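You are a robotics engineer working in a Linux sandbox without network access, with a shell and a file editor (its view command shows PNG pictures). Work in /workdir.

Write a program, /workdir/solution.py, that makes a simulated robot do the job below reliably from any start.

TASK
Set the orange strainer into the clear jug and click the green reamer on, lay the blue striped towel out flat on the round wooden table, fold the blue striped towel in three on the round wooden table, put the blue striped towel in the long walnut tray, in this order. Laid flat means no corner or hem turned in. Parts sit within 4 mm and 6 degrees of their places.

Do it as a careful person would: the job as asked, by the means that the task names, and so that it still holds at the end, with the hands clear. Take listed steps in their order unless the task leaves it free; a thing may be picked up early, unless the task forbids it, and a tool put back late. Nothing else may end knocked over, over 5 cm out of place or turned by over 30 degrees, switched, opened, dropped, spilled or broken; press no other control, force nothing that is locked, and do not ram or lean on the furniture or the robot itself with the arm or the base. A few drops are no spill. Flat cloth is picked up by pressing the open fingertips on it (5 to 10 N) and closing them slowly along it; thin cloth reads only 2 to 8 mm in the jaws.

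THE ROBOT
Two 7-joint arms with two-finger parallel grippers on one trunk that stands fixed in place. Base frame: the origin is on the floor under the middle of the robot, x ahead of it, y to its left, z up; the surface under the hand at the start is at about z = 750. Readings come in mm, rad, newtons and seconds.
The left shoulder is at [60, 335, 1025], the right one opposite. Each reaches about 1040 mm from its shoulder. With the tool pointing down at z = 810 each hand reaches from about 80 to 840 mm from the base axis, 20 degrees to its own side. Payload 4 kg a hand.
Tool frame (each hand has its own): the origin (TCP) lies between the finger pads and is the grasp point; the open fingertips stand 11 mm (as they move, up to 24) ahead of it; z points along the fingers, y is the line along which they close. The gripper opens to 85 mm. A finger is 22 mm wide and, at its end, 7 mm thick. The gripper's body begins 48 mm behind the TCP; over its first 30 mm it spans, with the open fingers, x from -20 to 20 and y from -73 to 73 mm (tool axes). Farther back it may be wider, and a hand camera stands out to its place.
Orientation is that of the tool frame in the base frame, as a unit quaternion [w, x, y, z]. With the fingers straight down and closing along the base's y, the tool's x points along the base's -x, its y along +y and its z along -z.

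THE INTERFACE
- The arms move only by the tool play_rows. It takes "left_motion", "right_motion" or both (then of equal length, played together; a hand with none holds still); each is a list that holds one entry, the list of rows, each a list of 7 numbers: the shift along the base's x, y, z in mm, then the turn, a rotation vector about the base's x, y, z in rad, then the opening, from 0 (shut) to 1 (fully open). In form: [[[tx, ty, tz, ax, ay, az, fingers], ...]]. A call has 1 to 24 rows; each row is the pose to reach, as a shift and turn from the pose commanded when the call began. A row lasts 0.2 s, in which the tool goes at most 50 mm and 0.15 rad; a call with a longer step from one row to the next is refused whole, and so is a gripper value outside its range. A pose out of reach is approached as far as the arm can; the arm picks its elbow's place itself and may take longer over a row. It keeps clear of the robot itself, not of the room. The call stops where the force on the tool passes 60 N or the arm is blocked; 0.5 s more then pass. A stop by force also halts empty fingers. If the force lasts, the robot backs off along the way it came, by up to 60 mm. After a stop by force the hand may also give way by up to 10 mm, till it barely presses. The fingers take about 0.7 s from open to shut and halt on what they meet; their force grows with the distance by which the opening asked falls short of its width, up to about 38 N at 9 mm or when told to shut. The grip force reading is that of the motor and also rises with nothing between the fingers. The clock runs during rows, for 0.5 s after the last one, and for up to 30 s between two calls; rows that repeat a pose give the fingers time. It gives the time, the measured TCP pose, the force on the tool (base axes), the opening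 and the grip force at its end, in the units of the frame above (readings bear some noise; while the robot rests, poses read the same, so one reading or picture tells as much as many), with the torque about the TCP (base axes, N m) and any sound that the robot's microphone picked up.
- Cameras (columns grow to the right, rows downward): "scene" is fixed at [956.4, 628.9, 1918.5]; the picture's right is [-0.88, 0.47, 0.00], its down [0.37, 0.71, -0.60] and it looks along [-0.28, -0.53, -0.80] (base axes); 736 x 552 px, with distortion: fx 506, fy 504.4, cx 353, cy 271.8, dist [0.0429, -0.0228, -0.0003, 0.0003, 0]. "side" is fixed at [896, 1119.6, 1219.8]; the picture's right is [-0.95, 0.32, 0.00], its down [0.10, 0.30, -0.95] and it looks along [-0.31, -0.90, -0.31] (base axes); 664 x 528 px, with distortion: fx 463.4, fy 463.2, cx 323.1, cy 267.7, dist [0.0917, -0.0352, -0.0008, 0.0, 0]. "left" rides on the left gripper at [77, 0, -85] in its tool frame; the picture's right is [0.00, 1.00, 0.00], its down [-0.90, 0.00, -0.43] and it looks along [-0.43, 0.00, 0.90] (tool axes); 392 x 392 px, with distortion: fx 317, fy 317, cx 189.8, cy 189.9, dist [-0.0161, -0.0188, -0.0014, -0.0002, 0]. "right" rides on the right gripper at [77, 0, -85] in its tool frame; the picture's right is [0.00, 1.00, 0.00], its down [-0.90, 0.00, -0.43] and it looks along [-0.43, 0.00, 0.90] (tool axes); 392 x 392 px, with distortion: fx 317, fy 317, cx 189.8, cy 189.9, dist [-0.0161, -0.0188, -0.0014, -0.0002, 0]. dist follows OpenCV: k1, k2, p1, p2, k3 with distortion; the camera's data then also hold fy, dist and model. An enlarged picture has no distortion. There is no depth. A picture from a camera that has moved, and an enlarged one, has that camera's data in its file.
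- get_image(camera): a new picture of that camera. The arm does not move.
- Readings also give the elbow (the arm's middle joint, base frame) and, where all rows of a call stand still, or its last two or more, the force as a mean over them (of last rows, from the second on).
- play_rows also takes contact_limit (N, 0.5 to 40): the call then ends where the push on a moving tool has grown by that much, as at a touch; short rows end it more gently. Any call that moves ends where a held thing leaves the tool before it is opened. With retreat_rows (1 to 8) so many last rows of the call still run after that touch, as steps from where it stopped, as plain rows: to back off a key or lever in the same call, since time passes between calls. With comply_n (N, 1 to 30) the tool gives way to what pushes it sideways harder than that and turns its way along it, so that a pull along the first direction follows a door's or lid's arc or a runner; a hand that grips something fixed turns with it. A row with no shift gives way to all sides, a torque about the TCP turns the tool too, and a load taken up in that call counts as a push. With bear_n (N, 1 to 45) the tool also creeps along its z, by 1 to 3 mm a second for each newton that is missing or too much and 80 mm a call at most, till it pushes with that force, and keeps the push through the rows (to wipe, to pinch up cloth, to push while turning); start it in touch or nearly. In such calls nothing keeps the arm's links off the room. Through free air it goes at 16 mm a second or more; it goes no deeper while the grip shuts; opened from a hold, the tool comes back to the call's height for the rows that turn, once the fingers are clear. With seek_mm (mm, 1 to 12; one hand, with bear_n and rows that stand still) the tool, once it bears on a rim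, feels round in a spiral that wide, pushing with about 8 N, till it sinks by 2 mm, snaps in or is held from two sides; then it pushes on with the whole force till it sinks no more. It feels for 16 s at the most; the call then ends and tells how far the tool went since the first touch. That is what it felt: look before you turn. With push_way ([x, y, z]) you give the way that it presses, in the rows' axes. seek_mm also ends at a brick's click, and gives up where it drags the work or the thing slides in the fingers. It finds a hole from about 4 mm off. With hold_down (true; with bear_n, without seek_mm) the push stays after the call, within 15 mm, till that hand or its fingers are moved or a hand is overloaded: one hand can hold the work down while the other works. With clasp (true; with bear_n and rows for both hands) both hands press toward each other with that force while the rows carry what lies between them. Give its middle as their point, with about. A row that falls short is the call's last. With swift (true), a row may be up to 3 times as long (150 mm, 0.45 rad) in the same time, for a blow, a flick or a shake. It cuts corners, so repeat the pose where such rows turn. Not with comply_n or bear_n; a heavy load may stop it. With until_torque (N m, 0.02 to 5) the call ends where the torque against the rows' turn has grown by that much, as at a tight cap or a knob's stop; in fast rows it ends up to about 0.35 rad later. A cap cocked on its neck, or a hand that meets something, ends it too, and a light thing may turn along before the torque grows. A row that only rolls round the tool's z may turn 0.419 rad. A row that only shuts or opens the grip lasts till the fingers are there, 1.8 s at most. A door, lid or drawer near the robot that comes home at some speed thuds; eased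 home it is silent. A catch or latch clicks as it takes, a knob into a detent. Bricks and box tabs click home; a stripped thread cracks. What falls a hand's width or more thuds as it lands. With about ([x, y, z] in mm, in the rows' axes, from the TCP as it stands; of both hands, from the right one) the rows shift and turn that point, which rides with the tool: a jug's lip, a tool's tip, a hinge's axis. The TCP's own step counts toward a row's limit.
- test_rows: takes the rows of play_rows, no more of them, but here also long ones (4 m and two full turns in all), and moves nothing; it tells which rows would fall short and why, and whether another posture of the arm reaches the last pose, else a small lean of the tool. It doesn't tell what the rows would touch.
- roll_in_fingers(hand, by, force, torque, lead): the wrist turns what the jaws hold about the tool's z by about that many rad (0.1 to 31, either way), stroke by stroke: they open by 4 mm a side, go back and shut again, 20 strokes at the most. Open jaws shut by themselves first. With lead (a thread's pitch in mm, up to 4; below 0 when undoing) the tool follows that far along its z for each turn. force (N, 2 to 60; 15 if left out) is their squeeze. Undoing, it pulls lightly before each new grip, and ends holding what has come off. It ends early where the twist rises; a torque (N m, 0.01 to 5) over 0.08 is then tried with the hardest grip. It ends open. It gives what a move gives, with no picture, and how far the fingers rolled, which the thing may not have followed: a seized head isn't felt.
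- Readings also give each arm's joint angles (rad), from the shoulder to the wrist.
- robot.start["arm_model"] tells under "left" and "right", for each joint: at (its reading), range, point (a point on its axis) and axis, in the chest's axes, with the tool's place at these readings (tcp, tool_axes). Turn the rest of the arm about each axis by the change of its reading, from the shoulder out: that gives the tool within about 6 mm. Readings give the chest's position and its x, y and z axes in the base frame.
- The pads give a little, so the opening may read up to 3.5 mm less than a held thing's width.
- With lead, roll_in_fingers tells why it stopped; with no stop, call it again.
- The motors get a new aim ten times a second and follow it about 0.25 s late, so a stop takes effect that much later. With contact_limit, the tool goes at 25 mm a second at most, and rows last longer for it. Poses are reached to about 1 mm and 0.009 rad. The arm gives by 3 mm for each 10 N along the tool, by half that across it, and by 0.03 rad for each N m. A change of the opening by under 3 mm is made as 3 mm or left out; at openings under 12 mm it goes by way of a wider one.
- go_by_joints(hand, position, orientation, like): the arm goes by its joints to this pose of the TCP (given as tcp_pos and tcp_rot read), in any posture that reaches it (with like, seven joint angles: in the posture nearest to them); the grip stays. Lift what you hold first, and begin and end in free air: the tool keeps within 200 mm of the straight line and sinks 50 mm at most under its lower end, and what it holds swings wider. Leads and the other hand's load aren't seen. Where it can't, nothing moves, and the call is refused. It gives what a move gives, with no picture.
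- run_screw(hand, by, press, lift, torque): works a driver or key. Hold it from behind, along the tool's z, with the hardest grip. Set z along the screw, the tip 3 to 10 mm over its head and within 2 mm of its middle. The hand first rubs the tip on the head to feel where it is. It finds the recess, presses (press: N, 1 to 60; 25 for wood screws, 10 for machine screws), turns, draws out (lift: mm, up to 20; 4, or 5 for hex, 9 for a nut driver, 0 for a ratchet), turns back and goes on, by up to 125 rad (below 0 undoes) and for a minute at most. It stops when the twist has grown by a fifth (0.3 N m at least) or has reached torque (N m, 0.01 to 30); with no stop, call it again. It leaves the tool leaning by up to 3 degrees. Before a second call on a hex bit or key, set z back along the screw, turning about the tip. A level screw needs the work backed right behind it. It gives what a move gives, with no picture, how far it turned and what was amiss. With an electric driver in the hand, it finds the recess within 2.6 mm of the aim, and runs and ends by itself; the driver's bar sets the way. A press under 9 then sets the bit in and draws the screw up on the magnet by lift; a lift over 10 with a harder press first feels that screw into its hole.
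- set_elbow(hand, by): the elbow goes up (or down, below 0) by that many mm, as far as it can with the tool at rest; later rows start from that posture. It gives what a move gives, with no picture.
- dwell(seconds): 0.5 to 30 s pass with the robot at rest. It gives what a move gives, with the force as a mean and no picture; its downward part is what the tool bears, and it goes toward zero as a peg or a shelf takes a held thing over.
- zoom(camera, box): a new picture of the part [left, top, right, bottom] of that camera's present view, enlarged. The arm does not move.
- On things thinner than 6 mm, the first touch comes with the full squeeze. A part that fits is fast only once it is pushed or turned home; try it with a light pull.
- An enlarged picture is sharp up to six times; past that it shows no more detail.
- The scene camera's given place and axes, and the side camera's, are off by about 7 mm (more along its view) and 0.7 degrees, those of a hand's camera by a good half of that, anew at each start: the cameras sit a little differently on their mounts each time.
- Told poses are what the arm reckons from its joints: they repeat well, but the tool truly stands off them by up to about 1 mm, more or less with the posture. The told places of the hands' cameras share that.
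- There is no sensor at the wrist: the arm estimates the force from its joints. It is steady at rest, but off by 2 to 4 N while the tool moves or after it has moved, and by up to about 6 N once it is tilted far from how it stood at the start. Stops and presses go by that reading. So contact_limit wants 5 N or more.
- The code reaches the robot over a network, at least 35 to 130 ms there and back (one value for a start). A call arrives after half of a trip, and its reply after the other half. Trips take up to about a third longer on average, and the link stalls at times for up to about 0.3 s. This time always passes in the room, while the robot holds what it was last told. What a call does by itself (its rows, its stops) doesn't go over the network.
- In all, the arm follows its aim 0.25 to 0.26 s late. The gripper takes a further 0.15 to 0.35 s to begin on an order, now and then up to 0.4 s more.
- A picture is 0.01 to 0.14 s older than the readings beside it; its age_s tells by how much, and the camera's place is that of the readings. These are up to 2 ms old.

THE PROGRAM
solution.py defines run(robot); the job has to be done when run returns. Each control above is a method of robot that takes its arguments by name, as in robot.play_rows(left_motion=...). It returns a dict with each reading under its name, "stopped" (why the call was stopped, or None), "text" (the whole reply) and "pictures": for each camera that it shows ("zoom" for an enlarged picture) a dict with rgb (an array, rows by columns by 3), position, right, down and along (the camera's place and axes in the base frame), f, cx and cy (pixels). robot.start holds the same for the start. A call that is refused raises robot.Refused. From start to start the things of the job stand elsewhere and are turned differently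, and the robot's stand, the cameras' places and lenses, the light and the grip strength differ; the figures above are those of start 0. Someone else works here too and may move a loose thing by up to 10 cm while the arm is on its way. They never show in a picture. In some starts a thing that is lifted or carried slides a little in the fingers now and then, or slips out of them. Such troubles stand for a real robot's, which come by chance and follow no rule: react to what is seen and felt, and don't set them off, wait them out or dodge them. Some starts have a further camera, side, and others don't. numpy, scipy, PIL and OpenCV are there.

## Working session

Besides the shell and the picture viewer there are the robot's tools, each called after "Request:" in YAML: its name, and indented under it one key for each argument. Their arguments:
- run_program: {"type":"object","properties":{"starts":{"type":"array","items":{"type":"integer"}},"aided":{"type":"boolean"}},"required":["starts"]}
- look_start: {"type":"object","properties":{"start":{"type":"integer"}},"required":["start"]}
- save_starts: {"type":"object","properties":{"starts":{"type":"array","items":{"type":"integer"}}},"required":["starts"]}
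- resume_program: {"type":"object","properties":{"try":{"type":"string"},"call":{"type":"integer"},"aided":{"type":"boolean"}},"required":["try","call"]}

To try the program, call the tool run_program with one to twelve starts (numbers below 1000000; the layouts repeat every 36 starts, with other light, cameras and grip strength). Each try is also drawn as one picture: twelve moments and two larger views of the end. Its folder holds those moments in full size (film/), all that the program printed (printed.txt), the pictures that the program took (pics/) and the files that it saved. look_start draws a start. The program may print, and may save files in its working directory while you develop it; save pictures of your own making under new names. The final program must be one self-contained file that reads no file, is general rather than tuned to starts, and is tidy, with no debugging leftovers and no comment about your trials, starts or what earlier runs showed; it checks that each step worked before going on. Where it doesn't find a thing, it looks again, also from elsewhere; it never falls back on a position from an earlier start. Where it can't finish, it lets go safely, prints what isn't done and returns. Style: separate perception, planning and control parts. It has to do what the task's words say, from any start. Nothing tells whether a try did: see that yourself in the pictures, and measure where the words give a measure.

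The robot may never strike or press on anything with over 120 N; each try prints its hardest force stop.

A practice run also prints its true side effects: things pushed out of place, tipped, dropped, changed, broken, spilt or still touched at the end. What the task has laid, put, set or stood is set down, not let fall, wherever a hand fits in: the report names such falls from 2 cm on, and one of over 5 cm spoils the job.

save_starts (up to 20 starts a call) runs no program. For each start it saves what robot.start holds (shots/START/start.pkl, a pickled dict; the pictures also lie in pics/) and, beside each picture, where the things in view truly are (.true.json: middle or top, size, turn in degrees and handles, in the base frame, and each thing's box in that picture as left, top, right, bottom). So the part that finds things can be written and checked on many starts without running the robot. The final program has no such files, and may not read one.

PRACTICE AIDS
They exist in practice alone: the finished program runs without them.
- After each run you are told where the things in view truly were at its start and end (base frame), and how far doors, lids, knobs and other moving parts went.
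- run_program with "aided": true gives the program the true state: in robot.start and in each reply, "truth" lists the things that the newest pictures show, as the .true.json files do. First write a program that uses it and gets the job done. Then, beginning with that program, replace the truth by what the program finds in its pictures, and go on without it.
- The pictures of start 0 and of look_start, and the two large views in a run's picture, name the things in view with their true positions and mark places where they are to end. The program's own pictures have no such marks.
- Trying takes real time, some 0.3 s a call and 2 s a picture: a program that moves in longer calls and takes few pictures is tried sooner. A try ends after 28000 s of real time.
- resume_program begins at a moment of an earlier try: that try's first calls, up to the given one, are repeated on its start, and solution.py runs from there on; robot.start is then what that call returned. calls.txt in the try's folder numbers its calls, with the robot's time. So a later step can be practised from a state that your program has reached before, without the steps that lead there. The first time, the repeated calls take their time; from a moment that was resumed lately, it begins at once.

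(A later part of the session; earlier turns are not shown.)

```bash
cd /workdir && cat src/22_towel.py src/30_planning.py
```

```text
# ---------------------------------------------------------------- the towel

def blueness(image):
    red, blue = blur(image[..., 0], 0.8), blur(image[..., 2], 0.8)
    return (blue - red) / (blue + red + 20)


def towel_mask(image, shown, cell):
    """Cells with towel in one top view: its blue stripes, and what is not wood right beside them."""
    tone = blueness(image)
    blue = (tone > 0.17) & (image[..., 2] > 60) & shown
    blue = cv2.morphologyEx(blue.astype(np.uint8), cv2.MORPH_OPEN, np.ones((3, 3), np.uint8)) > 0
    away = distance_to(blue) * cell
    between = distance_to(away > 12) * cell > 12
    stripes, around = between & (away > 3), shown & (away > 20) & (away < 60)
    if stripes.sum() * cell ** 2 < 200 or not around.any():
        return np.zeros_like(blue)
    white, wood = np.median(tone[stripes]), np.percentile(tone[around], 35)
    bright = image.mean(axis=2) > 0.5 * np.median(image[stripes])
    pale = (tone > (white + wood) / 2) & bright & (away < 14)
    return blue | between | pale


@dataclass
class Corner:
    """A convex corner of the towel's outline."""
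    place: np.ndarray
    inward: np.ndarray
    spread: float
    hemmed: bool
    index: int


@dataclass
class Hem:
    """A stretch of the outline that runs across the stripes; seen from inside, `left` is its left end."""
    left: np.ndarray
    right: np.ndarray
    inward_left: np.ndarray
    inward_right: np.ndarray
    length: float

    @property
    def middle(self):
        return (self.left + self.right) / 2


class TowelShape:
    """The towel as it lies, from the outline that all given views agree on."""

    def __init__(self, views, centre, z):
        self.grid = Grid(np.asarray(centre, float), 450.0, 1.0, z)
        drawn = [self.grid.draw(view) for view in views]
        shown = np.any([seen for _, seen in drawn], axis=0)
        agreed = np.all([towel_mask(image, seen, 1.0) | ~seen for image, seen in drawn], axis=0)
        mask = blur(agreed & shown, 1.5) > 0.5
        mask = largest_patch(distance_to(distance_to(mask) > 7) > 7)
        if mask.sum() < 4000:
            raise StepFailed("the towel is not in view")
        contour = max(cv2.findContours(mask.astype(np.uint8), cv2.RETR_EXTERNAL, cv2.CHAIN_APPROX_NONE)[0], key=len)
        self.mask = cv2.drawContours(np.zeros(mask.shape, np.uint8), [contour], 0, 1, -1) > 0
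        self.area = float(self.mask.sum())
        self.centre = self.grid.place(np.argwhere(self.mask).mean(axis=0))
        self.outline = even_outline(self.grid.place(contour[:, 0, ::-1]))
        self.cut = self.grid.sample(distance_to(~shown), self.outline) < 4
        inner = distance_to(~self.mask) > 5
        field = sum(gradient(blueness(image)) ** 2 * (seen & inner) for image, seen in drawn)
        self.stripes = blur(field.real, 9) + 1j * blur(field.imag, 9)
        self.corners = self._find_corners()

    def stripe_angle(self, places):
        return np.degrees(np.angle(self.grid.sample(self.stripes, np.atleast_2d(places)))) / 2 + 90

    def _stretch(self, index, first, last):
        return self.outline[(index + np.arange(min(first, last), max(first, last) + 1)) % len(self.outline)]

    def _find_corners(self):
        before = self.outline - np.roll(self.outline, 18, axis=0)
        turning = wrap(angle_of(np.roll(before, -18, axis=0)) - angle_of(before))
        peaks = (turning > 40) & np.all([turning >= np.roll(turning, k) for k in range(-14, 15)], axis=0)
        return [self._describe_corner(index) for index in np.flatnonzero(peaks) if not self.cut[index]]

    def _describe_corner(self, index):
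        place = self.outline[index]
        sides = [fit_line(self._stretch(index, 8 * sign, 45 * sign), place) for sign in (1, -1)]
        (p, u, rough_u), (q, v, rough_v) = sides
        spread = float((angle_of(v) - angle_of(u)) % 360)
        if 50 < spread < 130:
            crossing = p + u * np.linalg.solve(np.column_stack([u, -v]), q - p)[0]
            place = crossing if norm(crossing - place) < 8 else place
        inward = direction(angle_of(u) + spread / 2)
        skew = abs(wrap(self.stripe_angle(place + 30 * inward)[0] - angle_of(u), 90))
        hemmed = abs(spread - 90) < 15 and skew < 15 and max(rough_u, rough_v) < 1.5
        return Corner(place, inward, spread, hemmed, int(index))

    def hems(self):
        """The stretches from corner to corner that run across the stripes all the way."""
        found = []
        for first, second in zip(self.corners, self.corners[1:] + self.corners[:1]):
            length = (second.index - first.index) % len(self.outline)
            if length < 120:
                continue
            points = self._stretch(first.index, 12, length - 12)
            tangents = (points[24:] - points[:-24]) / 24
            crossing = self.stripe_angle(points[12:-12] + 14 * left_of(tangents)) - angle_of(tangents)
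            if np.mean(np.abs(wrap(crossing, 180)) > 65) > 0.85:
                found.append(Hem(first.place, second.place, unit(left_of(tangents[0])),
                                 unit(left_of(tangents[-1])), float(length)))
        return found

    def rectangle(self):
        """The smallest rectangle round the towel; its first side is the one along the stripes."""
        centre, size, angle = cv2.minAreaRect(self.outline.astype(np.float32))
        stripes = np.degrees(np.angle(self.stripes[self.mask].sum())) / 2 + 90
        if abs(wrap(angle - stripes, 180)) > 45:
            size, angle = size[::-1], angle + 90
        return Block(np.array(centre), size, wrap(angle, 180), self.grid.z, 0.0)

    def farthest_from(self, place):
        """The outline's farthest point from a place, as a corner."""
        index = int(np.argmax(norm(self.outline - place[:2])))
        if self.cut[index]:
            raise StepFailed("the end of the towel is not in view")
        return self._describe_corner(index)


def even_outline(points):
    """A closed outline, smoothed, anticlockwise and with a point at every mm."""
    points = gaussian_filter1d(points, 1.5, axis=0, mode="wrap")
    if np.sum(left_of(points) * np.roll(points, -1, axis=0)) < 0:
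        points = points[::-1]
    points = np.vstack([points, points[:1]])
    run = np.concatenate([[0], np.cumsum(norm(np.diff(points, axis=0)))])
    return np.stack([np.interp(np.arange(0, run[-1]), run, column) for column in points.T], axis=-1)


def fit_line(points, origin):
    """Middle, direction away from the origin, and roughness of a row of points."""
    middle = points.mean(axis=0)
    along = np.linalg.svd(points - middle, full_matrices=False)[2][0]
    along = along if along @ (middle - origin) > 0 else -along
    return middle, along, float(np.std((points - middle) @ left_of(along)))


# ======================================================================================
# Planning
# ======================================================================================
# A pose is [x, y, z, yaw, lean x, lean y, opening]: the place of the shut fingertips, the heading
# of the camera's side of the upright hand, and the way and angle by which the fingers lean.

PLACE, HEIGHT, YAW, LEAN, OPENING = slice(0, 3), 2, 3, slice(4, 6), 6
UPPER_ARM, FOREARM = 421.0, 314.4
LONGEST_REACH, SHORTEST_REACH, MOST_WRIST_BEND, MOST_WRIST_ROLL = 722.0, 280.0, 108.0, 135.0
OUT_OF_BOUNDS = 1000.0
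LEANS = np.array([(x, y) for x in range(-40, 85, 5) for y in range(-80, 85, 5) if np.hypot(x, y) <= 80], float)


def make_pose(place, yaw, lean=(0.0, 0.0), opening=FULL_OPENING):
    return np.array([*place, yaw, *lean, opening], float)


def altered(pose, shift=(0.0, 0.0, 0.0), **fields):
    """A copy of a pose, shifted and with the named fields (place, height, yaw, opening) set."""
    pose = pose.copy()
    for name, value in fields.items():
        pose[dict(place=PLACE, height=HEIGHT, yaw=YAW, opening=OPENING)[name]] = value
    pose[:len(shift)] += shift
    return pose


def tool_axes(poses):
    """Rotation matrices of poses; their columns are the tool's x, y and z."""
    yaw, zero = poses[..., YAW], np.zeros(poses.shape[:-1])
    lean = Rotation.from_rotvec(np.radians(np.stack([poses[..., 5], -poses[..., 4], zero], axis=-1)))
    turn = Rotation.from_rotvec(np.radians(np.stack([zero, zero, yaw], axis=-1)))
    return (lean * turn).as_matrix() * vec(1, -1, -1)


def tool_centre(poses):
    return poses[..., PLACE] - FINGERTIP * tool_axes(poses)[..., 2]


def pose_from_reading(position, quaternion, opening, near_yaw):
    axes = Rotation.from_quat(np.roll(quaternion, -1)).as_matrix()
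    lean = unit(axes[:2, 2]) * np.degrees(np.arccos(np.clip(-axes[2, 2], -1, 1)))
    pose = make_pose(position + FINGERTIP * axes[:, 2], 0.0, lean, opening)
    side = tool_axes(pose).T @ axes[:, 0]
    return altered(pose, yaw=near_yaw + wrap(-angle_of(side) - near_yaw))


def lowest_fingertip(pose):
    """Height of the lowest point of the fingertips."""
    x, y, z = tool_axes(pose)[2]
    opening = pose[OPENING]
    return pose[HEIGHT] + (fingertip_reach(opening) - FINGERTIP) * z - 11 * abs(x) - (opening / 2 + 5) * abs(y)


def fingertips_at(pose, z):
    """The pose raised or lowered so that its lowest fingertip is at a height."""
    return altered(pose, (0, 0, z - lowest_fingertip(pose)))


def hand_spheres(opening):
    """Spheres (x, y, z, radius, in the tool frame) that fill the hand and wrist, fingertips first."""
    half, tip = opening / 2, fingertip_reach(opening)
    fingers = [(x, side * (half + y), z, radius)
               for y, z, width, radius in ((4, tip - 6, 6, 6), (5, tip - 19, 5, 7), (7, tip - 34, 4, 10),
                                           (15, tip - 50, 5, 14))
               for x in (-width, width) for side in (-1, 1)]
    palm = [(0, y * (36 + 0.2 * opening), z, 21) for y in (-1, -0.5, 0, 0.5, 1) for z in (-58, -80)]
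    wrist = [(0, 0, -115, 41)] + [(0, 0, z, 47) for z in range(-150, -320, -32)]
    camera = [(80, y, -95, 24) for y in (-12, 12)] + [(50, 0, -115, 22)]
    return np.array(fingers + palm + wrist + camera, float)


def arm_joints(shoulder, poses):
    """Places of the raised elbow and of the wrist for poses."""
    wrist = poses[:, PLACE] - (FINGERTIP + WRIST) * tool_axes(poses)[..., 2] - shoulder
    span = norm(wrist)[:, None]
    outward = wrist / span
    upward = UP - outward * outward[:, 2:]
    upward /= np.maximum(norm(upward), 1e-6)[:, None]
    run = (span ** 2 + UPPER_ARM ** 2 - FOREARM ** 2) / (2 * span)
    return shoulder + outward * run + upward * np.sqrt(np.maximum(UPPER_ARM ** 2 - run ** 2, 0)), shoulder + wrist


def penalty(margin, wanted):
    return (np.maximum(wanted - margin, 0) / wanted) ** 2 * 4 + OUT_OF_BOUNDS * (margin < 0)


class Planner:
    """Chooses hand poses and paths that the arms can reach and that keep clear of the things."""

    def __init__(self, shoulders):
        self.shoulders = shoulders
        self.obstacles = {}

    def surface(self, place):
        """Height of the table, or of the tray's floor, at a place."""
        return TABLE_Z + sum(block.wall for block in self.obstacles.values() if block.gap_in_plan(place) < 0)

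    def bearing(self, hand, place):
        return float(angle_of(place[:2] - self.shoulders[hand][:2]))

    def reach_margin(self, hand, poses):
        elbow, wrist = arm_joints(self.shoulders[hand], poses)
        forearm, arm = (wrist - elbow) / FOREARM, wrist - self.shoulders[hand]
        bend = np.degrees(np.arccos(np.clip(np.sum(forearm * tool_axes(poses)[..., 2], axis=1), -1, 1)))
        roll = np.abs(poses[:, YAW] - angle_of(arm))
        return np.min([LONGEST_REACH - norm(arm), norm(arm) - SHORTEST_REACH, 4 * (MOST_WRIST_BEND - bend),
                       4 * (MOST_WRIST_ROLL - roll), arm[:, 0] - 60, norm(arm[:, :2]) - 120], axis=0)

    def reaches(self, hand, place):
        poses = np.tile(make_pose(place, self.bearing(hand, place), opening=0), (len(LEANS), 1))
        poses[:, LEAN] = LEANS
        return self.reach_margin(hand, poses).max() > 15

    def clearances(self, poses):
        """For the table and for each thing, the gaps between it and the hand in poses of one opening."""
        spheres = hand_spheres(poses[0, OPENING])
        centres = tool_centre(poses)[:, None] + np.einsum("nij,mj->nmi", tool_axes(poses), spheres[:, :3])
        gaps = [centres[:, 12:, 2] - TABLE_Z - spheres[12:, 3]]
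        gaps += [block.gap(centres) - spheres[:, 3] for block in self.obstacles.values()]
        return np.array([gap.min(axis=1) for gap in gaps])

    def arm_spheres(self, hand, poses):
        """Centres, for each pose, and radii of spheres that roughly fill a whole arm."""
        elbow, wrist = arm_joints(self.shoulders[hand], poses)
        hand_parts = np.array([(0, 0, 0, 30), (0, -35, -65, 38), (0, 35, -65, 38), (75, 0, -95, 32), (0, 0, -130, 46),
                               (0, 0, -190, 48), (0, 0, -250, 48)], float)
        centres = [tool_centre(poses)[:, None] + np.einsum("nij,mj->nmi", tool_axes(poses), hand_parts[:, :3])]
        for start, end in ((wrist, elbow), (elbow, self.shoulders[hand])):
            centres.append(start[:, None] + np.linspace(0, 0.8, 5)[:, None] * (end - start)[:, None])
        return np.concatenate(centres, axis=1), np.concatenate([hand_parts[:, 3], np.full(10, 55.0)])

    def arm_gap(self, hand, poses, other_pose):
        centres, radii = self.arm_spheres(hand, poses)
        others = self.arm_spheres(OTHER[hand], other_pose[None])[0][0]
        apart = cdist(centres.reshape(-1, 3), others).reshape(len(poses), len(radii), len(radii))
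        return (apart - radii - radii[:, None]).min(axis=(1, 2))

    def costs(self, hand, poses, other_pose=None):
        """Cost of poses of one opening: small if they are upright, well in reach and well clear."""
        costs = ((norm(poses[:, LEAN]) / 45) ** 2 + penalty(self.reach_margin(hand, poses), 15)
                 + penalty(self.clearances(poses), 20).sum(axis=0))
        return costs if other_pose is None else costs + penalty(self.arm_gap(hand, poses, other_pose) - 10, 50)

    def best(self, hand, choices, other_pose=None):
        """The cheapest of the choices (poses and their own costs), and its cost."""
        poses, own_costs = choices
        costs = self.costs(hand, poses, other_pose) + own_costs
        if costs.min() >= OUT_OF_BOUNDS:
            raise StepFailed(f"the {hand} hand finds no way to {np.round(poses[0, PLACE])}")
        return poses[np.argmin(costs)], costs.min()

    def best_pair(self, choices):
        """Poses for both hands that keep clear of each other."""
        pairs = []
        for first in HANDS:
            pose, cost = self.best(first, choices[first])
            with suppress(StepFailed):
                second, more = self.best(OTHER[first], choices[OTHER[first]], pose)
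                pairs.append((cost + more, {first: pose, OTHER[first]: second}))
        if not pairs:
            raise StepFailed("the arms would be in each other's way")
        return min(pairs, key=lambda pair: pair[0])[1]

    def level_poses(self, hand, place, opening, most_tilt):
        """Poses at a place with both fingertips at one height: every heading, tilted forward or back."""
        bearing = self.bearing(hand, place)
        return np.array([make_pose(place, yaw, direction(yaw) * tilt, opening)
                         for yaw in bearing + np.arange(-130, 131, 5)
                         for tilt in np.arange(-30, most_tilt + 1, 2)])

    def presses(self, hand, place, opening, heading_cost):
        """Choices of pose with the open fingertips on the table at a place."""
        poses = self.level_poses(hand, at_height(place, self.surface(place) + CLOTH_THICKNESS), opening, 58)
        poses[:, PLACE] += (FINGERTIP - fingertip_reach(opening)) * tool_axes(poses)[..., 2]
        poses[:, HEIGHT] += 11 * np.sin(np.radians(norm(poses[:, LEAN])))
        return poses, heading_cost(poses[:, YAW])

    def looks(self, target, distance, heading, slant, opening):
        """Choices of pose whose camera looks at a target, best with that heading and slant from the vertical.

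        A hand that is not open may hold something, and looks past it with the upper half of its picture.
        """
        camera_tilt = np.degrees(np.arcsin(-CAMERA_AXIS[0])) - 14 * (opening < FULL_OPENING)
        sight = vec(-np.sin(np.radians(camera_tilt)), 0, np.cos(np.radians(camera_tilt)))
        turns, slants = (grid.ravel() for grid in np.meshgrid(np.arange(-60, 61, 10), np.arange(-20, 46, 2)))
        poses = np.array([make_pose(target, heading + turn, direction(heading + turn) * (camera_tilt + tilt), opening)
                          for turn, tilt in zip(turns, slants)])
        poses[:, PLACE] -= tool_axes(poses) @ (distance * sight + CAMERA_PLACE - FINGERTIP * UP)
        return poses, (turns / 12) ** 2 + ((slants - slant) / 4) ** 2

    def lean_along(self, hand, path, keep_end, other_path):
        """The path with its leans chosen anew; the first pose keeps its own, and so may the last."""
        change = np.sum((LEANS[:, None] - LEANS[None]) ** 2, axis=-1) / 60
        total, origins = np.sum((LEANS - path[0, LEAN]) ** 2, axis=-1) * 10, []
        for pose, other_pose in zip(path[1:], other_path[1:]):
            poses = np.tile(pose, (len(LEANS), 1))
            poses[:, LEAN] = LEANS
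            ways = total[None] + change
            origins.append(ways.argmin(axis=1))
            total = ways.min(axis=1) + self.costs(hand, poses, other_pose)
        if keep_end:
            total = total + np.sum((LEANS - path[-1, LEAN]) ** 2, axis=-1) * 10
        chosen = [int(total.argmin())]
        for origin in origins[::-1]:
            chosen.append(origin[chosen[-1]])
        leaned = path.copy()
        leaned[1:, LEAN] = gaussian_filter1d(LEANS[chosen[::-1]], 0.7, axis=0, mode="nearest")[1:]
        if keep_end:
            leaned[-1] = path[-1]
        return leaned

    def paths(self, starts, waypoints, step, keep_end):
        """Paths of equal length for the hands, straight from waypoint to waypoint."""
        straight = subdivide({hand: np.array([starts[hand], *way]) for hand, way in waypoints.items()}, step, 6.0)
        paths = {}
        for hand in sorted(straight):
            other = OTHER[hand]
            other_path = paths.get(other, [None if other in straight else starts[other]] * len(straight[hand]))
            paths[hand] = self.lean_along(hand, straight[hand], keep_end, other_path)
        return paths


def subdivide(paths, step, turn):
    """Paths of equal length, with poses put between so that no step is over `step` mm and `turn` degrees."""
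    counts = 1
    for path in paths.values():
        change = np.diff(path, axis=0)
        angle = np.hypot(np.abs(change[:, YAW]) + 0.3 * norm(change[:, LEAN]), norm(change[:, LEAN]))
        counts = np.maximum(counts, np.ceil(np.maximum(norm(change[:, PLACE]) / step, angle / turn) - 1e-6))
    marks = np.concatenate([[0], np.cumsum(counts)])
    return {hand: np.stack([np.interp(np.arange(marks[-1] + 1), marks, column) for column in path.T], axis=-1)
            for hand, path in paths.items()}


def near_axis(angle, tolerance):
    """Cost of headings by how far they are from an axis, either way along it."""
    return lambda yaw: (wrap(yaw - angle, 180) / tolerance) ** 2


@dataclass
class Lane:
    """The free strip of table for the flat towel, from the middle of its near hem outward."""
    origin: np.ndarray
    angle: float

    @property
    def axis(self):
        return direction(self.angle)

    def at(self, along, left=0.0, height=0.0):
        return at_height(self.origin + along * self.axis + left * left_of(self.axis), TABLE_Z + height)

    def local(self, place):
        return vec(self.axis, left_of(self.axis)) @ (place[:2] - self.origin)


def choose_lane(table_centre, obstacles):
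    """The lane that is nearest to the robot and clear of the table's edge and of all things."""
    along, left = np.meshgrid(np.linspace(0, TOWEL_LENGTH, 16), np.linspace(-0.5, 0.5, 11) * TOWEL_WIDTH)
    best, best_cost = None, np.inf
    for angle in np.arange(-20, 21, 2):
        axis = direction(angle)
        towel = along.reshape(-1, 1) * axis + left.reshape(-1, 1) * left_of(axis)
        origins = table_centre + np.mgrid[-470:-330:5, -200:201:5].reshape(2, -1).T
        places = origins[:, None] + towel
        edge = TABLE_RADIUS - norm(places - table_centre).max(axis=1)
        cost = origins[:, 0] / 20 + (angle / 8) ** 2 + penalty(edge - 25, 20)
        for block in obstacles:
            cost += penalty(block.gap_in_plan(places).min(axis=1), 40)
        if cost.min() < best_cost:
            best, best_cost = Lane(origins[cost.argmin()], float(angle)), cost.min()
    return best
```

```bash
cd /workdir && cat src/40_control.py src/50_base.py
```

```text
# ======================================================================================
# Control
# ======================================================================================

FAST, CARRY, SLOW = 45.0, 32.0, 12.0  # mm in a row
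ROW_TURN, ROWS_IN_CALL = 8.0, 24
GIVE = 0.7  # mm by which the commanded pose must pass a surface for each newton
CLOTH_READING = 0.5


class Arms:
    """Moves the hands, keeps their commanded poses and reads their senses."""

    def __init__(self, robot):
        self.robot, self.reading = robot, robot.start
        self.mount_error = {hand: np.zeros(6) for hand in HANDS}
        self.heard_click = False
        self.shoulders, self.pose = {}, {}
        chest, chest_axes = np.array(robot.start["chest position"]), np.array(robot.start["chest axes"])
        for hand in HANDS:
            model = robot.start["arm_model"][hand]
            self.shoulders[hand] = chest + np.array(model["point"][1]) @ chest_axes
            bearing = angle_of(np.array(self.reading[hand + "_tcp_pos"]) - self.shoulders[hand])
            roll = np.degrees(self.reading[hand + "_joint angles"][6]) * np.sign(model["axis"][6][2])
            self.pose[hand] = self.measured(hand, min(self.width(hand), FULL_OPENING), bearing + roll)

    def measured(self, hand, opening, near_yaw):
        return pose_from_reading(np.array(self.reading[hand + "_tcp_pos"]), self.reading[hand + "_tcp_rot"],
                                 opening, near_yaw)

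    def width(self, hand):
        return self.reading[hand + "_gripper_width"]

    def force(self, hand):
        return np.array(self.reading[hand + "_contact_force"])

    def view(self, hand):
        picture = self.robot.get_image(camera=hand)["pictures"][hand]
        return View.from_picture(picture, self.width(hand)).remounted(self.mount_error[hand])

    def _rows(self, hand, poses):
        start = self.pose[hand]
        turns = Rotation.from_matrix(tool_axes(poses) @ tool_axes(start).T).as_rotvec()
        fingers = np.clip(poses[:, OPENING:] / FULL_OPENING, 0, 1)
        return [np.hstack([tool_centre(poses) - tool_centre(start), turns, fingers]).tolist()]

    def _play(self, paths, options):
        motions = {hand + "_motion": self._rows(hand, poses) for hand, poses in paths.items()}
        try:
            self.reading = self.robot.play_rows(**motions, **options)
        except self.robot.Refused as refusal:
            raise StepFailed(f"a move was refused: {refusal}") from refusal
        for sound in re.findall(r"\b(snap|pop)\b", self.reading["text"].partition("heard")[2]):
            self.heard_click = sound == "snap"
        return self.reading["stopped"] or ""

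    def _call(self, paths, options):
        """Plays up to one call's rows; tells whether they ended at a touch."""
        stopped = self._play(paths, options)
        fell_short, miss = "out of reach" in self.reading["text"], 0.0
        for hand, poses in paths.items():
            goal = poses[-1]
            actual = self.measured(hand, goal[OPENING], goal[YAW])
            miss = max(miss, norm(actual[:OPENING] - goal[:OPENING]))
            self.pose[hand] = actual if stopped or fell_short else goal.copy()
        if "left the tool" in stopped:
            raise Slipped("what was held has slipped")
        if stopped and "contact_limit" in options:
            return True
        if stopped or miss > (6 if fell_short else 20):
            raise StepFailed(stopped or "an arm fell short of its path")
        return False

    def follow(self, paths, step=FAST, rest=0, **options):
        """Follows paths that begin at the present poses; tells whether a touch ended them."""
        paths = {hand: np.vstack([path[1:]] + [path[-1:]] * rest)
                 for hand, path in subdivide(paths, step, ROW_TURN).items()}
        count = len(next(iter(paths.values())))
        for rows in np.array_split(np.arange(count), -(-count // ROWS_IN_CALL)):
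            if self._call({hand: path[rows] for hand, path in paths.items()}, options):
                return True
        return False

    def move(self, goals, step=FAST, **options):
        """Goes straight to a pose, or through a list of poses, with each of the given hands."""
        return self.follow({hand: np.vstack([self.pose[hand], goal]) for hand, goal in goals.items()},
                           step, **options)

    def shift(self, hands, shift, step=FAST, **options):
        return self.move({hand: altered(self.pose[hand], shift) for hand in hands}, step, **options)

    def set_opening(self, hands, opening):
        self.move({hand: altered(self.pose[hand], opening=opening) for hand in hands})

    def adopt_reading(self, hand):
        """Takes the measured pose of a hand in free air for its commanded one."""
        self.pose[hand] = self.measured(hand, self.pose[hand][OPENING], self.pose[hand][YAW])

    def press_down(self, goals, newtons):
        """Lowers the hands to goals on a surface and trims their heights till each presses that hard."""
        free = {hand: self.force(hand)[2] for hand in goals}
        self.move({hand: altered(goal, (0, 0, -GIVE * newtons)) for hand, goal in goals.items()},
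                  step=4, contact_limit=newtons + 4)
        for _ in range(3):
            missing = {hand: newtons - (self.force(hand)[2] - free[hand]) for hand in goals}
            trims = {hand: altered(self.pose[hand], (0, 0, -0.8 * GIVE * lack))
                     for hand, lack in missing.items() if not -5 < lack < 2.5}
            if not trims:
                return
            self.move(trims)

    def lower_to_touch(self, hand, goal, newtons):
        """Lowers a hand toward a goal till it sinks no more; returns the height that it got to."""
        height = np.inf
        while self.move({hand: goal}, step=2, contact_limit=newtons) and self.pose[hand][HEIGHT] < height - 1:
            height = self.pose[hand][HEIGHT]
        return self.measured(hand, 0, 0)[HEIGHT]

    def bear(self, hand, newtons, **seeking):
        """Pushes straight down that hard and eases off again; returns the height that the hand got to."""
        stopped = self._play({hand: np.tile(self.pose[hand], (12, 1))},
                             dict(bear_n=newtons, push_way=[0, 0, -1], **seeking))
        self.adopt_reading(hand)
        if "left the tool" in stopped:
            raise Slipped("what was held has slipped")
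        reached = self.pose[hand]
        if not stopped:
            self.pose[hand] = altered(reached, (0, 0, -GIVE * self.force(hand)[2]))
            self.move({hand: reached}, SLOW)
        return reached[HEIGHT]

    def raise_elbow(self, hand):
        """Brings an elbow that has drifted aside back over its arm, where the planner counts on it."""
        sag = arm_joints(self.shoulders[hand], self.pose[hand][None])[0][0, 2] - self.reading[hand + "_elbow"][2]
        if sag > 30:
            self.reading = self.robot.set_elbow(hand=hand, by=float(sag))

    def holds(self, hand):
        return self.pose[hand][OPENING] == 0 and self.width(hand) > CLOTH_READING


# ======================================================================================
# The task
# ======================================================================================

TRAVEL_HEIGHT = 170.0


def report(failure):
    print(f"Trying anew: {failure}.")


class Workplace:
    """The robot with what it knows of the table and the things on it."""

    def __init__(self, robot):
        self.arms = Arms(robot)
        self.planner = Planner(self.arms.shoulders)
        self.table_centre = None

    def carry(self, waypoints, step=CARRY, keep_end=False):
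        """Takes the hands through waypoints, leaning them as reach and clearance demand."""
        for hand in waypoints:
            self.arms.raise_elbow(hand)
        self.arms.follow(self.planner.paths(self.arms.pose, waypoints, step, keep_end), step)

    def travel(self, goals, height=TRAVEL_HEIGHT, step=FAST):
        """Takes the hands up, over all things and down to their goals."""
        safe, waypoints = TABLE_Z + height, {}
        for hand, goal in goals.items():
            start = self.arms.pose[hand]
            waypoints[hand] = [altered(start, height=max(start[HEIGHT], safe)),
                               altered(goal, height=max(goal[HEIGHT], safe)), goal]
        self.carry(waypoints, step, keep_end=True)

    def rest_pose(self, hand):
        shoulder = self.arms.shoulders[hand]
        return make_pose(shoulder + vec(330, 90 * SIDE[hand], -20), 0.0)

    def rest(self):
        self.travel({hand: self.rest_pose(hand) for hand in HANDS})

    def choose(self, hand, choices):
        return self.planner.best(hand, choices, self.arms.pose[OTHER[hand]])[0]

    def look(self, hand, target, distance, heading, slant=0.0):
        """A view of a target; the other hand makes room unless it holds something."""
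        other, goals = OTHER[hand], {}
        if not self.arms.holds(other) and norm(self.arms.pose[other] - self.rest_pose(other)) > 10:
            goals[other] = self.rest_pose(other)
        holding = self.arms.holds(hand)
        choices = self.planner.looks(target, distance, heading, slant, 0.0 if holding else FULL_OPENING)
        goals[hand] = self.planner.best(hand, choices, goals.get(other, self.arms.pose[other]))[0]
        self.travel(goals, *((0.0, CARRY) if holding else ()))
        return self.arms.view(hand)

    def survey(self):
        """Finds the table and its two trays, from ever more places till all are found."""
        views = []
        for ahead, lefts in ((600, (60, -240, -540)), (800, (-560, -200, 160)), (420, (300, -50, -400))):
            for target in (vec(ahead, left, TABLE_Z) for left in lefts):
                views.append(self.look("right", target, 620, 0.7 * self.planner.bearing("right", target)))
            try:
                self.table_centre = find_table(views, vec(700, 0))
                for name, tray in (("press tray", PRESS_TRAY), ("walnut tray", WALNUT_TRAY)):
                    self.planner.obstacles[name] = find_tray(views, self.table_centre, 450, **tray)
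                return
            except StepFailed as failure:
                report(failure)
        raise StepFailed("the table with its two trays was not found")

    def relocate_tray(self, name, kind):
        """Looks where a tray is by now."""
        for distance, slant in ((480, 0), (620, 12), (620, 24)):
            known = at_height(self.planner.obstacles[name].centre, TABLE_Z)
            view = self.look("right", known, distance, self.planner.bearing("right", known), slant)
            with suppress(StepFailed):
                self.planner.obstacles[name] = find_tray([view], known, 150, **kind)
                return self.planner.obstacles[name]
        raise StepFailed(f"the {name} was not found")
```

```bash
cd /workdir && cat src/54_towel.py
```

```text
PINCH_OPENING, PINCH_FORCE, PINCH_INSET = 46.0, 7.0, 20.0
TIP_INSET = 30.0
GATHERED_OPENING, RELEASE_OPENING = 13.0, 62.0
DIAGONAL = float(np.hypot(TOWEL_LENGTH, TOWEL_WIDTH))
GRIPPED_LENGTH = PINCH_INSET + PINCH_OPENING / 2  # cloth between a hem and the fingertips that hold it


class TowelWork:
    """Flattens, folds and stows the towel."""

    def __init__(self, place):
        self.place, self.arms, self.planner = place, place.arms, place.planner
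        self.lane = choose_lane(place.table_centre, self.planner.obstacles.values())
        self.let_go_at = None

    # ---------------------------------------------------------------- looking

    def observe(self, target=None):
        """The towel's shape from two slants, so that no glare hides a hem."""
        target = self.lane.at(200) if target is None else target
        back = at_height(self.lane.axis, 0)
        for distance in (560, 640, 640):
            views = [self.place.look("right", target - back * shift, distance, self.lane.angle, slant)
                     for shift, slant in ((0, 0), (60, 16))]
            shape = TowelShape(views, target, TABLE_Z + 2)
            if not shape.cut.any():
                break
            target = at_height((shape.centre + shape.outline[shape.cut].mean(axis=0)) / 2, TABLE_Z)
        return shape

    def observe_near(self, hand, target, heading):
        """The part of the towel round a target, seen by one hand while the other holds on."""
        views = [self.place.look(hand, target, 300, heading, slant) for slant in (8, 26)]
        return TowelShape(views, target, TABLE_Z + 2)

    # ---------------------------------------------------------------- gripping and letting go

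    def pinch(self, grips):
        """Presses the open fingertips on the cloth, shuts them and lifts the cloth a little."""
        self.place.travel({hand: altered(grip, (0, 0, 28)) for hand, grip in grips.items()})
        self.arms.press_down(grips, PINCH_FORCE)
        self.arms.set_opening(grips, GATHERED_OPENING)
        eased = {hand: altered(self.arms.pose[hand], (0, 0, GIVE * self.arms.force(hand)[2])) for hand in grips}
        self.arms.move({hand: [pose, altered(pose, opening=0)] for hand, pose in eased.items()})
        self.arms.shift(grips, (0, 0, 25), SLOW)
        if not all(self.arms.holds(hand) for hand in grips):
            raise StepFailed("a pinch missed the cloth")

    def let_go(self, hands, outward=(0.0, 0.0), height=6.0):
        """Lowers what the hands hold to just over the table, opens them and draws them off outward and up."""
        z = TABLE_Z + height
        low = {hand: fingertips_at(self.arms.pose[hand], z) for hand in hands}
        self.arms.move(low, SLOW)
        opened = {hand: altered(pose, opening=RELEASE_OPENING) for hand, pose in low.items()}
        raised = {hand: max(pose, fingertips_at(pose, z), key=lambda p: p[HEIGHT]) for hand, pose in opened.items()}
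        self.arms.move(raised, rest=4)
        self.place.carry({hand: [altered(pose, (*outward, 8)), altered(pose, (*outward, 60))]
                          for hand, pose in raised.items()}, 20)
        self.let_go_at = np.mean([pose[:2] for pose in low.values()], axis=0)

    def tip_grip(self, hand, corner, tip_ahead=0.0):
        """A pinch across a corner's tip; `tip_ahead` is the cost of having the camera over the cloth."""
        outward = angle_of(-corner.inward)
        across = near_axis(outward, 25)
        return self.place.choose(hand, self.planner.presses(
            hand, corner.place + TIP_INSET * corner.inward, PINCH_OPENING,
            lambda yaw: across(yaw) + tip_ahead * (np.abs(wrap(yaw - outward)) > 90)))

    def hem_grips(self, hem):
        """Pinches at the two ends of a hem that close across it, the left hand's at the end more to the left."""
        along = unit(hem.right - hem.left)
        ends = [(hem.left, along, hem.inward_left), (hem.right, -along, hem.inward_right)]
        ends.sort(key=lambda end: -end[0] @ left_of(self.lane.axis))
        choices = {}
        for hand, (corner, along, inward) in zip(HANDS, ends):
            across = near_axis(angle_of(left_of(unit(inward + 0.25 * along))), 25)
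            choices[hand] = self.planner.presses(
                hand, corner + PINCH_INSET * (along + inward), PINCH_OPENING,
                lambda yaw: across(yaw) + (hand == "left") * (direction(yaw) @ along < 0))
        return self.planner.best_pair(choices)

    def held_line(self):
        return (self.arms.pose["left"] - self.arms.pose["right"])[:2]

    def carry_between(self, stations, span, across, step=CARRY):
        """Carries the cloth between both hands through stations (middle, in the base frame) with the line
        between the hands turned to `across` and the fingers' faces along that line."""
        start, line = (self.arms.pose["left"] + self.arms.pose["right"])[PLACE] / 2, self.held_line()
        turn = wrap(across - angle_of(line))
        yaws = {hand: across + 180 * np.round((self.arms.pose[hand][YAW] + turn - across) / 180) for hand in HANDS}
        yaws = {hand: self.within_roll(hand, yaw, stations[-1]) for hand, yaw in yaws.items()}
        middles = [start + (stations[0] - start) * share for share in (0.25, 0.5, 0.75)] + list(stations)
        shares = [0.25, 0.5, 0.75] + [1.0] * len(stations)
        waypoints = {hand: [] for hand in HANDS}
        for middle, share in zip(middles, shares):
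            half = direction(angle_of(line) + share * turn) * (norm(line) + share * (span - norm(line))) / 2
            for hand in HANDS:
                pose = self.arms.pose[hand]
                waypoints[hand].append(altered(pose, SIDE[hand] * half, place=middle,
                                               yaw=pose[YAW] + share * (yaws[hand] - pose[YAW])))
        self.place.carry(waypoints, step)

    def within_roll(self, hand, yaw, place):
        bearing = self.planner.bearing(hand, place + at_height(SIDE[hand] * vec(0, 130), 0))
        return float(np.clip(yaw, bearing - 115, bearing + 115))

    # ---------------------------------------------------------------- laying flat

    def draw_out(self, shape):
        """Hangs the towel from one corner in the right hand and lays it along the lane's diagonal."""
        def merit(corner):
            just_held = self.let_go_at is not None and norm(corner.place - self.let_go_at) < 120
            return norm(corner.place - shape.centre) + 60 * corner.hemmed - 300 * just_held

        for corner in sorted(shape.corners, key=merit, reverse=True):
            try:
                grip = self.tip_grip("right", corner, tip_ahead=2.0)
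                break
            except StepFailed:
                continue
        else:
            raise StepFailed("no corner of the towel is in reach")
        self.pinch({"right": grip})
        top, end = self.lane.at(25, 115, DIAGONAL + 25), self.lane.at(485, -125, 20)
        pose = self.arms.pose["right"]
        hanging = altered(pose, place=top, yaw=angle_of(end - top))
        self.place.carry({"right": [altered(pose, place=(pose[PLACE] + top) / 2), hanging]})
        self.shake("right")
        self.place.carry({"right": [altered(hanging, place=end)]})
        return unit((top - end)[:2])

    def shake(self, hand):
        pose = self.arms.pose[hand]
        strokes = [altered(pose, (0, 0, rise)) for rise in (-60, -60, 10, 10, -60, -60, 10, 10, 0)]
        self.arms.move({hand: strokes}, step=100, swift=True, rest=3)

    def take_trailing_corner(self, trail):
        """Pinches the end that trails from the right hand with the left, if it is far enough for a corner."""
        held = self.arms.pose["right"][PLACE]
        target = at_height(held[:2] + trail * 440, TABLE_Z)
        corner = self.observe_near("left", target, self.planner.bearing("left", target)).farthest_from(held)
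        if norm(corner.place - held[:2]) < 380:
            return False
        self.pinch({"left": self.tip_grip("left", corner)})
        return True

    def spread(self, most):
        """Draws the hands apart till the cloth between them is taut, and eases it again."""
        line = self.held_line()
        apart = unit(line) * max(most - norm(line), 1) / 2
        if self.arms.move({hand: altered(self.arms.pose[hand], SIDE[hand] * apart) for hand in HANDS},
                          step=5, contact_limit=5):
            return norm(self.held_line()) - 14
        return norm(self.held_line()) - 4

    def lay_doubled(self):
        """Lays the towel down doubled along the held diagonal, so that both short hems lie open."""
        across = self.lane.angle + 90
        self.carry_between([self.lane.at(335, -15, 310)], norm(self.held_line()) - 5, across)
        span = self.spread(490)
        self.carry_between([self.lane.at(325, -15, 270), self.lane.at(50, -15, 25)], span, across)
        self.let_go(HANDS)
        self.let_go_at = None

    def lay_outward(self):
        """Hangs the towel from the held short hem and draws it over the table's edge along the lane."""
        hang, end = TOWEL_LENGTH, TOWEL_LENGTH - GRIPPED_LENGTH + 5
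        stations = [(40, hang), (-65, hang), (-65, hang - 130), (60, 250), (260, 130), (end - 40, 35), (end, 30)]
        self.carry_between([self.lane.at(along, 0, height) for along, height in stations],
                           norm(self.held_line()), self.lane.angle + 90)
        self.let_go(HANDS, self.lane.axis * 35)

    def lay_inward(self):
        """Hangs the towel from the held short hem over the lane's far end and lays it toward the robot."""
        hang, span = TOWEL_LENGTH, norm(self.held_line())
        far = next(along for along in range(540, 0, -10) if all(
            self.planner.reaches(hand, self.lane.at(along, SIDE[hand] * span / 2, hang)) for hand in HANDS))
        end = np.clip(far - TOWEL_LENGTH - 20, -10, GRIPPED_LENGTH)
        stations = [(250, hang + 15), (far, hang), (far - 5, hang - 30), (far - 230, 170), (end + 40, 35), (end, 30)]
        self.carry_between([self.lane.at(along, 0, height) for along, height in stations], span, self.lane.angle + 90)
        self.let_go(HANDS, self.lane.axis * -35)

    def smooth(self, outline, way, distance):
        """Slides the towel along its length under both hands, which pulls out the hem that trails."""
        axis = direction(outline.angle) * np.sign(direction(outline.angle) @ self.lane.axis)
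        spots = {hand: outline.centre - 75 * axis + SIDE[hand] * 115 * left_of(axis) for hand in HANDS}
        presses = self.planner.best_pair({hand: self.planner.presses(hand, spot, 30, near_axis(0, 200))
                                          for hand, spot in spots.items()})
        self.place.travel({hand: altered(pose, (0, 0, 28)) for hand, pose in presses.items()})
        self.arms.press_down(presses, 5)
        self.arms.shift(HANDS, way * distance * axis, 8)
        self.arms.shift(HANDS, (0, 0, 40), 20)

    def choose_hem(self, shape):
        """The best short hem that both hands can pinch, with those pinches; the one last held comes last."""
        def merit(hem):
            just_held = self.let_go_at is not None and norm(hem.middle - self.let_go_at) < 120
            return min(hem.length, TOWEL_WIDTH - 10) - 70 * just_held + 0.02 * hem.middle[0]

        for hem in sorted((hem for hem in shape.hems() if hem.length > 200), key=merit, reverse=True):
            try:
                return hem, self.hem_grips(hem)
            except StepFailed:
                continue
        return None, None

    def flatten_once(self, shape):
        """Does the next thing that opens the towel; returns where to look for it afterwards."""
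        hem, grips = self.choose_hem(shape)
        if hem:
            faces_outward = unit(hem.inward_left + hem.inward_right) @ self.lane.axis < -0.8
            self.pinch(grips)
            self.lay_outward() if faces_outward else self.lay_inward()
        elif self.take_trailing_corner(self.draw_out(shape)):
            self.lay_doubled()
            return self.lane.at(90)
        else:
            self.let_go(["right"])
        return self.lane.at(200)

    # ---------------------------------------------------------------- folding

    def fold_over(self, hem, travel, height=20.0):
        """Turns a short hem over onto the towel, so that it comes to lie `travel` from where it was."""
        inward = unit(hem.inward_left + hem.inward_right)
        self.pinch(self.hem_grips(hem))
        start = (self.arms.pose["left"] + self.arms.pose["right"])[:2] / 2
        reach = travel - 2 * GRIPPED_LENGTH
        arc = [(0.15, 62), (0.35, 88), (0.55, 90), (0.8, 65), (1.0, height + 8)]
        across = self.lane.angle + 90 + wrap(angle_of(inward) - self.lane.angle, 180)
        self.carry_between([at_height(start + share * reach * inward, TABLE_Z + rise) for share, rise in arc],
                           norm(self.held_line()), across, step=20)
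        self.let_go(HANDS, inward * 35, height)

    # ---------------------------------------------------------------- recovering

    def put_down_what_is_held(self):
        for hand in HANDS:
            if not self.arms.holds(hand):
                pose = self.arms.pose[hand]
                self.arms.move({hand: altered(pose, opening=RELEASE_OPENING)})
                self.place.travel({hand: self.place.rest_pose(hand)})
        holding = [hand for hand in HANDS if self.arms.holds(hand)]
        if not holding:
            return
        if max(self.arms.pose[hand][HEIGHT] for hand in holding) > TABLE_Z + 60:
            offsets = {hand: SIDE[hand] * (min(norm(self.held_line()), 240) / 2 if len(holding) == 2 else 0)
                       for hand in holding}
            self.place.carry({hand: [altered(self.arms.pose[hand], place=self.lane.at(along, left, height))
                                     for along, height in ((40, 520), (330, 30))] for hand, left in offsets.items()})
        self.let_go(holding)


def is_flat(shape):
    length, width = shape.rectangle().size
    return (not shape.cut.any() and shape.area > 0.965 * TOWEL_LENGTH * TOWEL_WIDTH
            and shape.area > 0.95 * length * width
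            and len(shape.corners) == 4 and all(corner.hemmed for corner in shape.corners))
```

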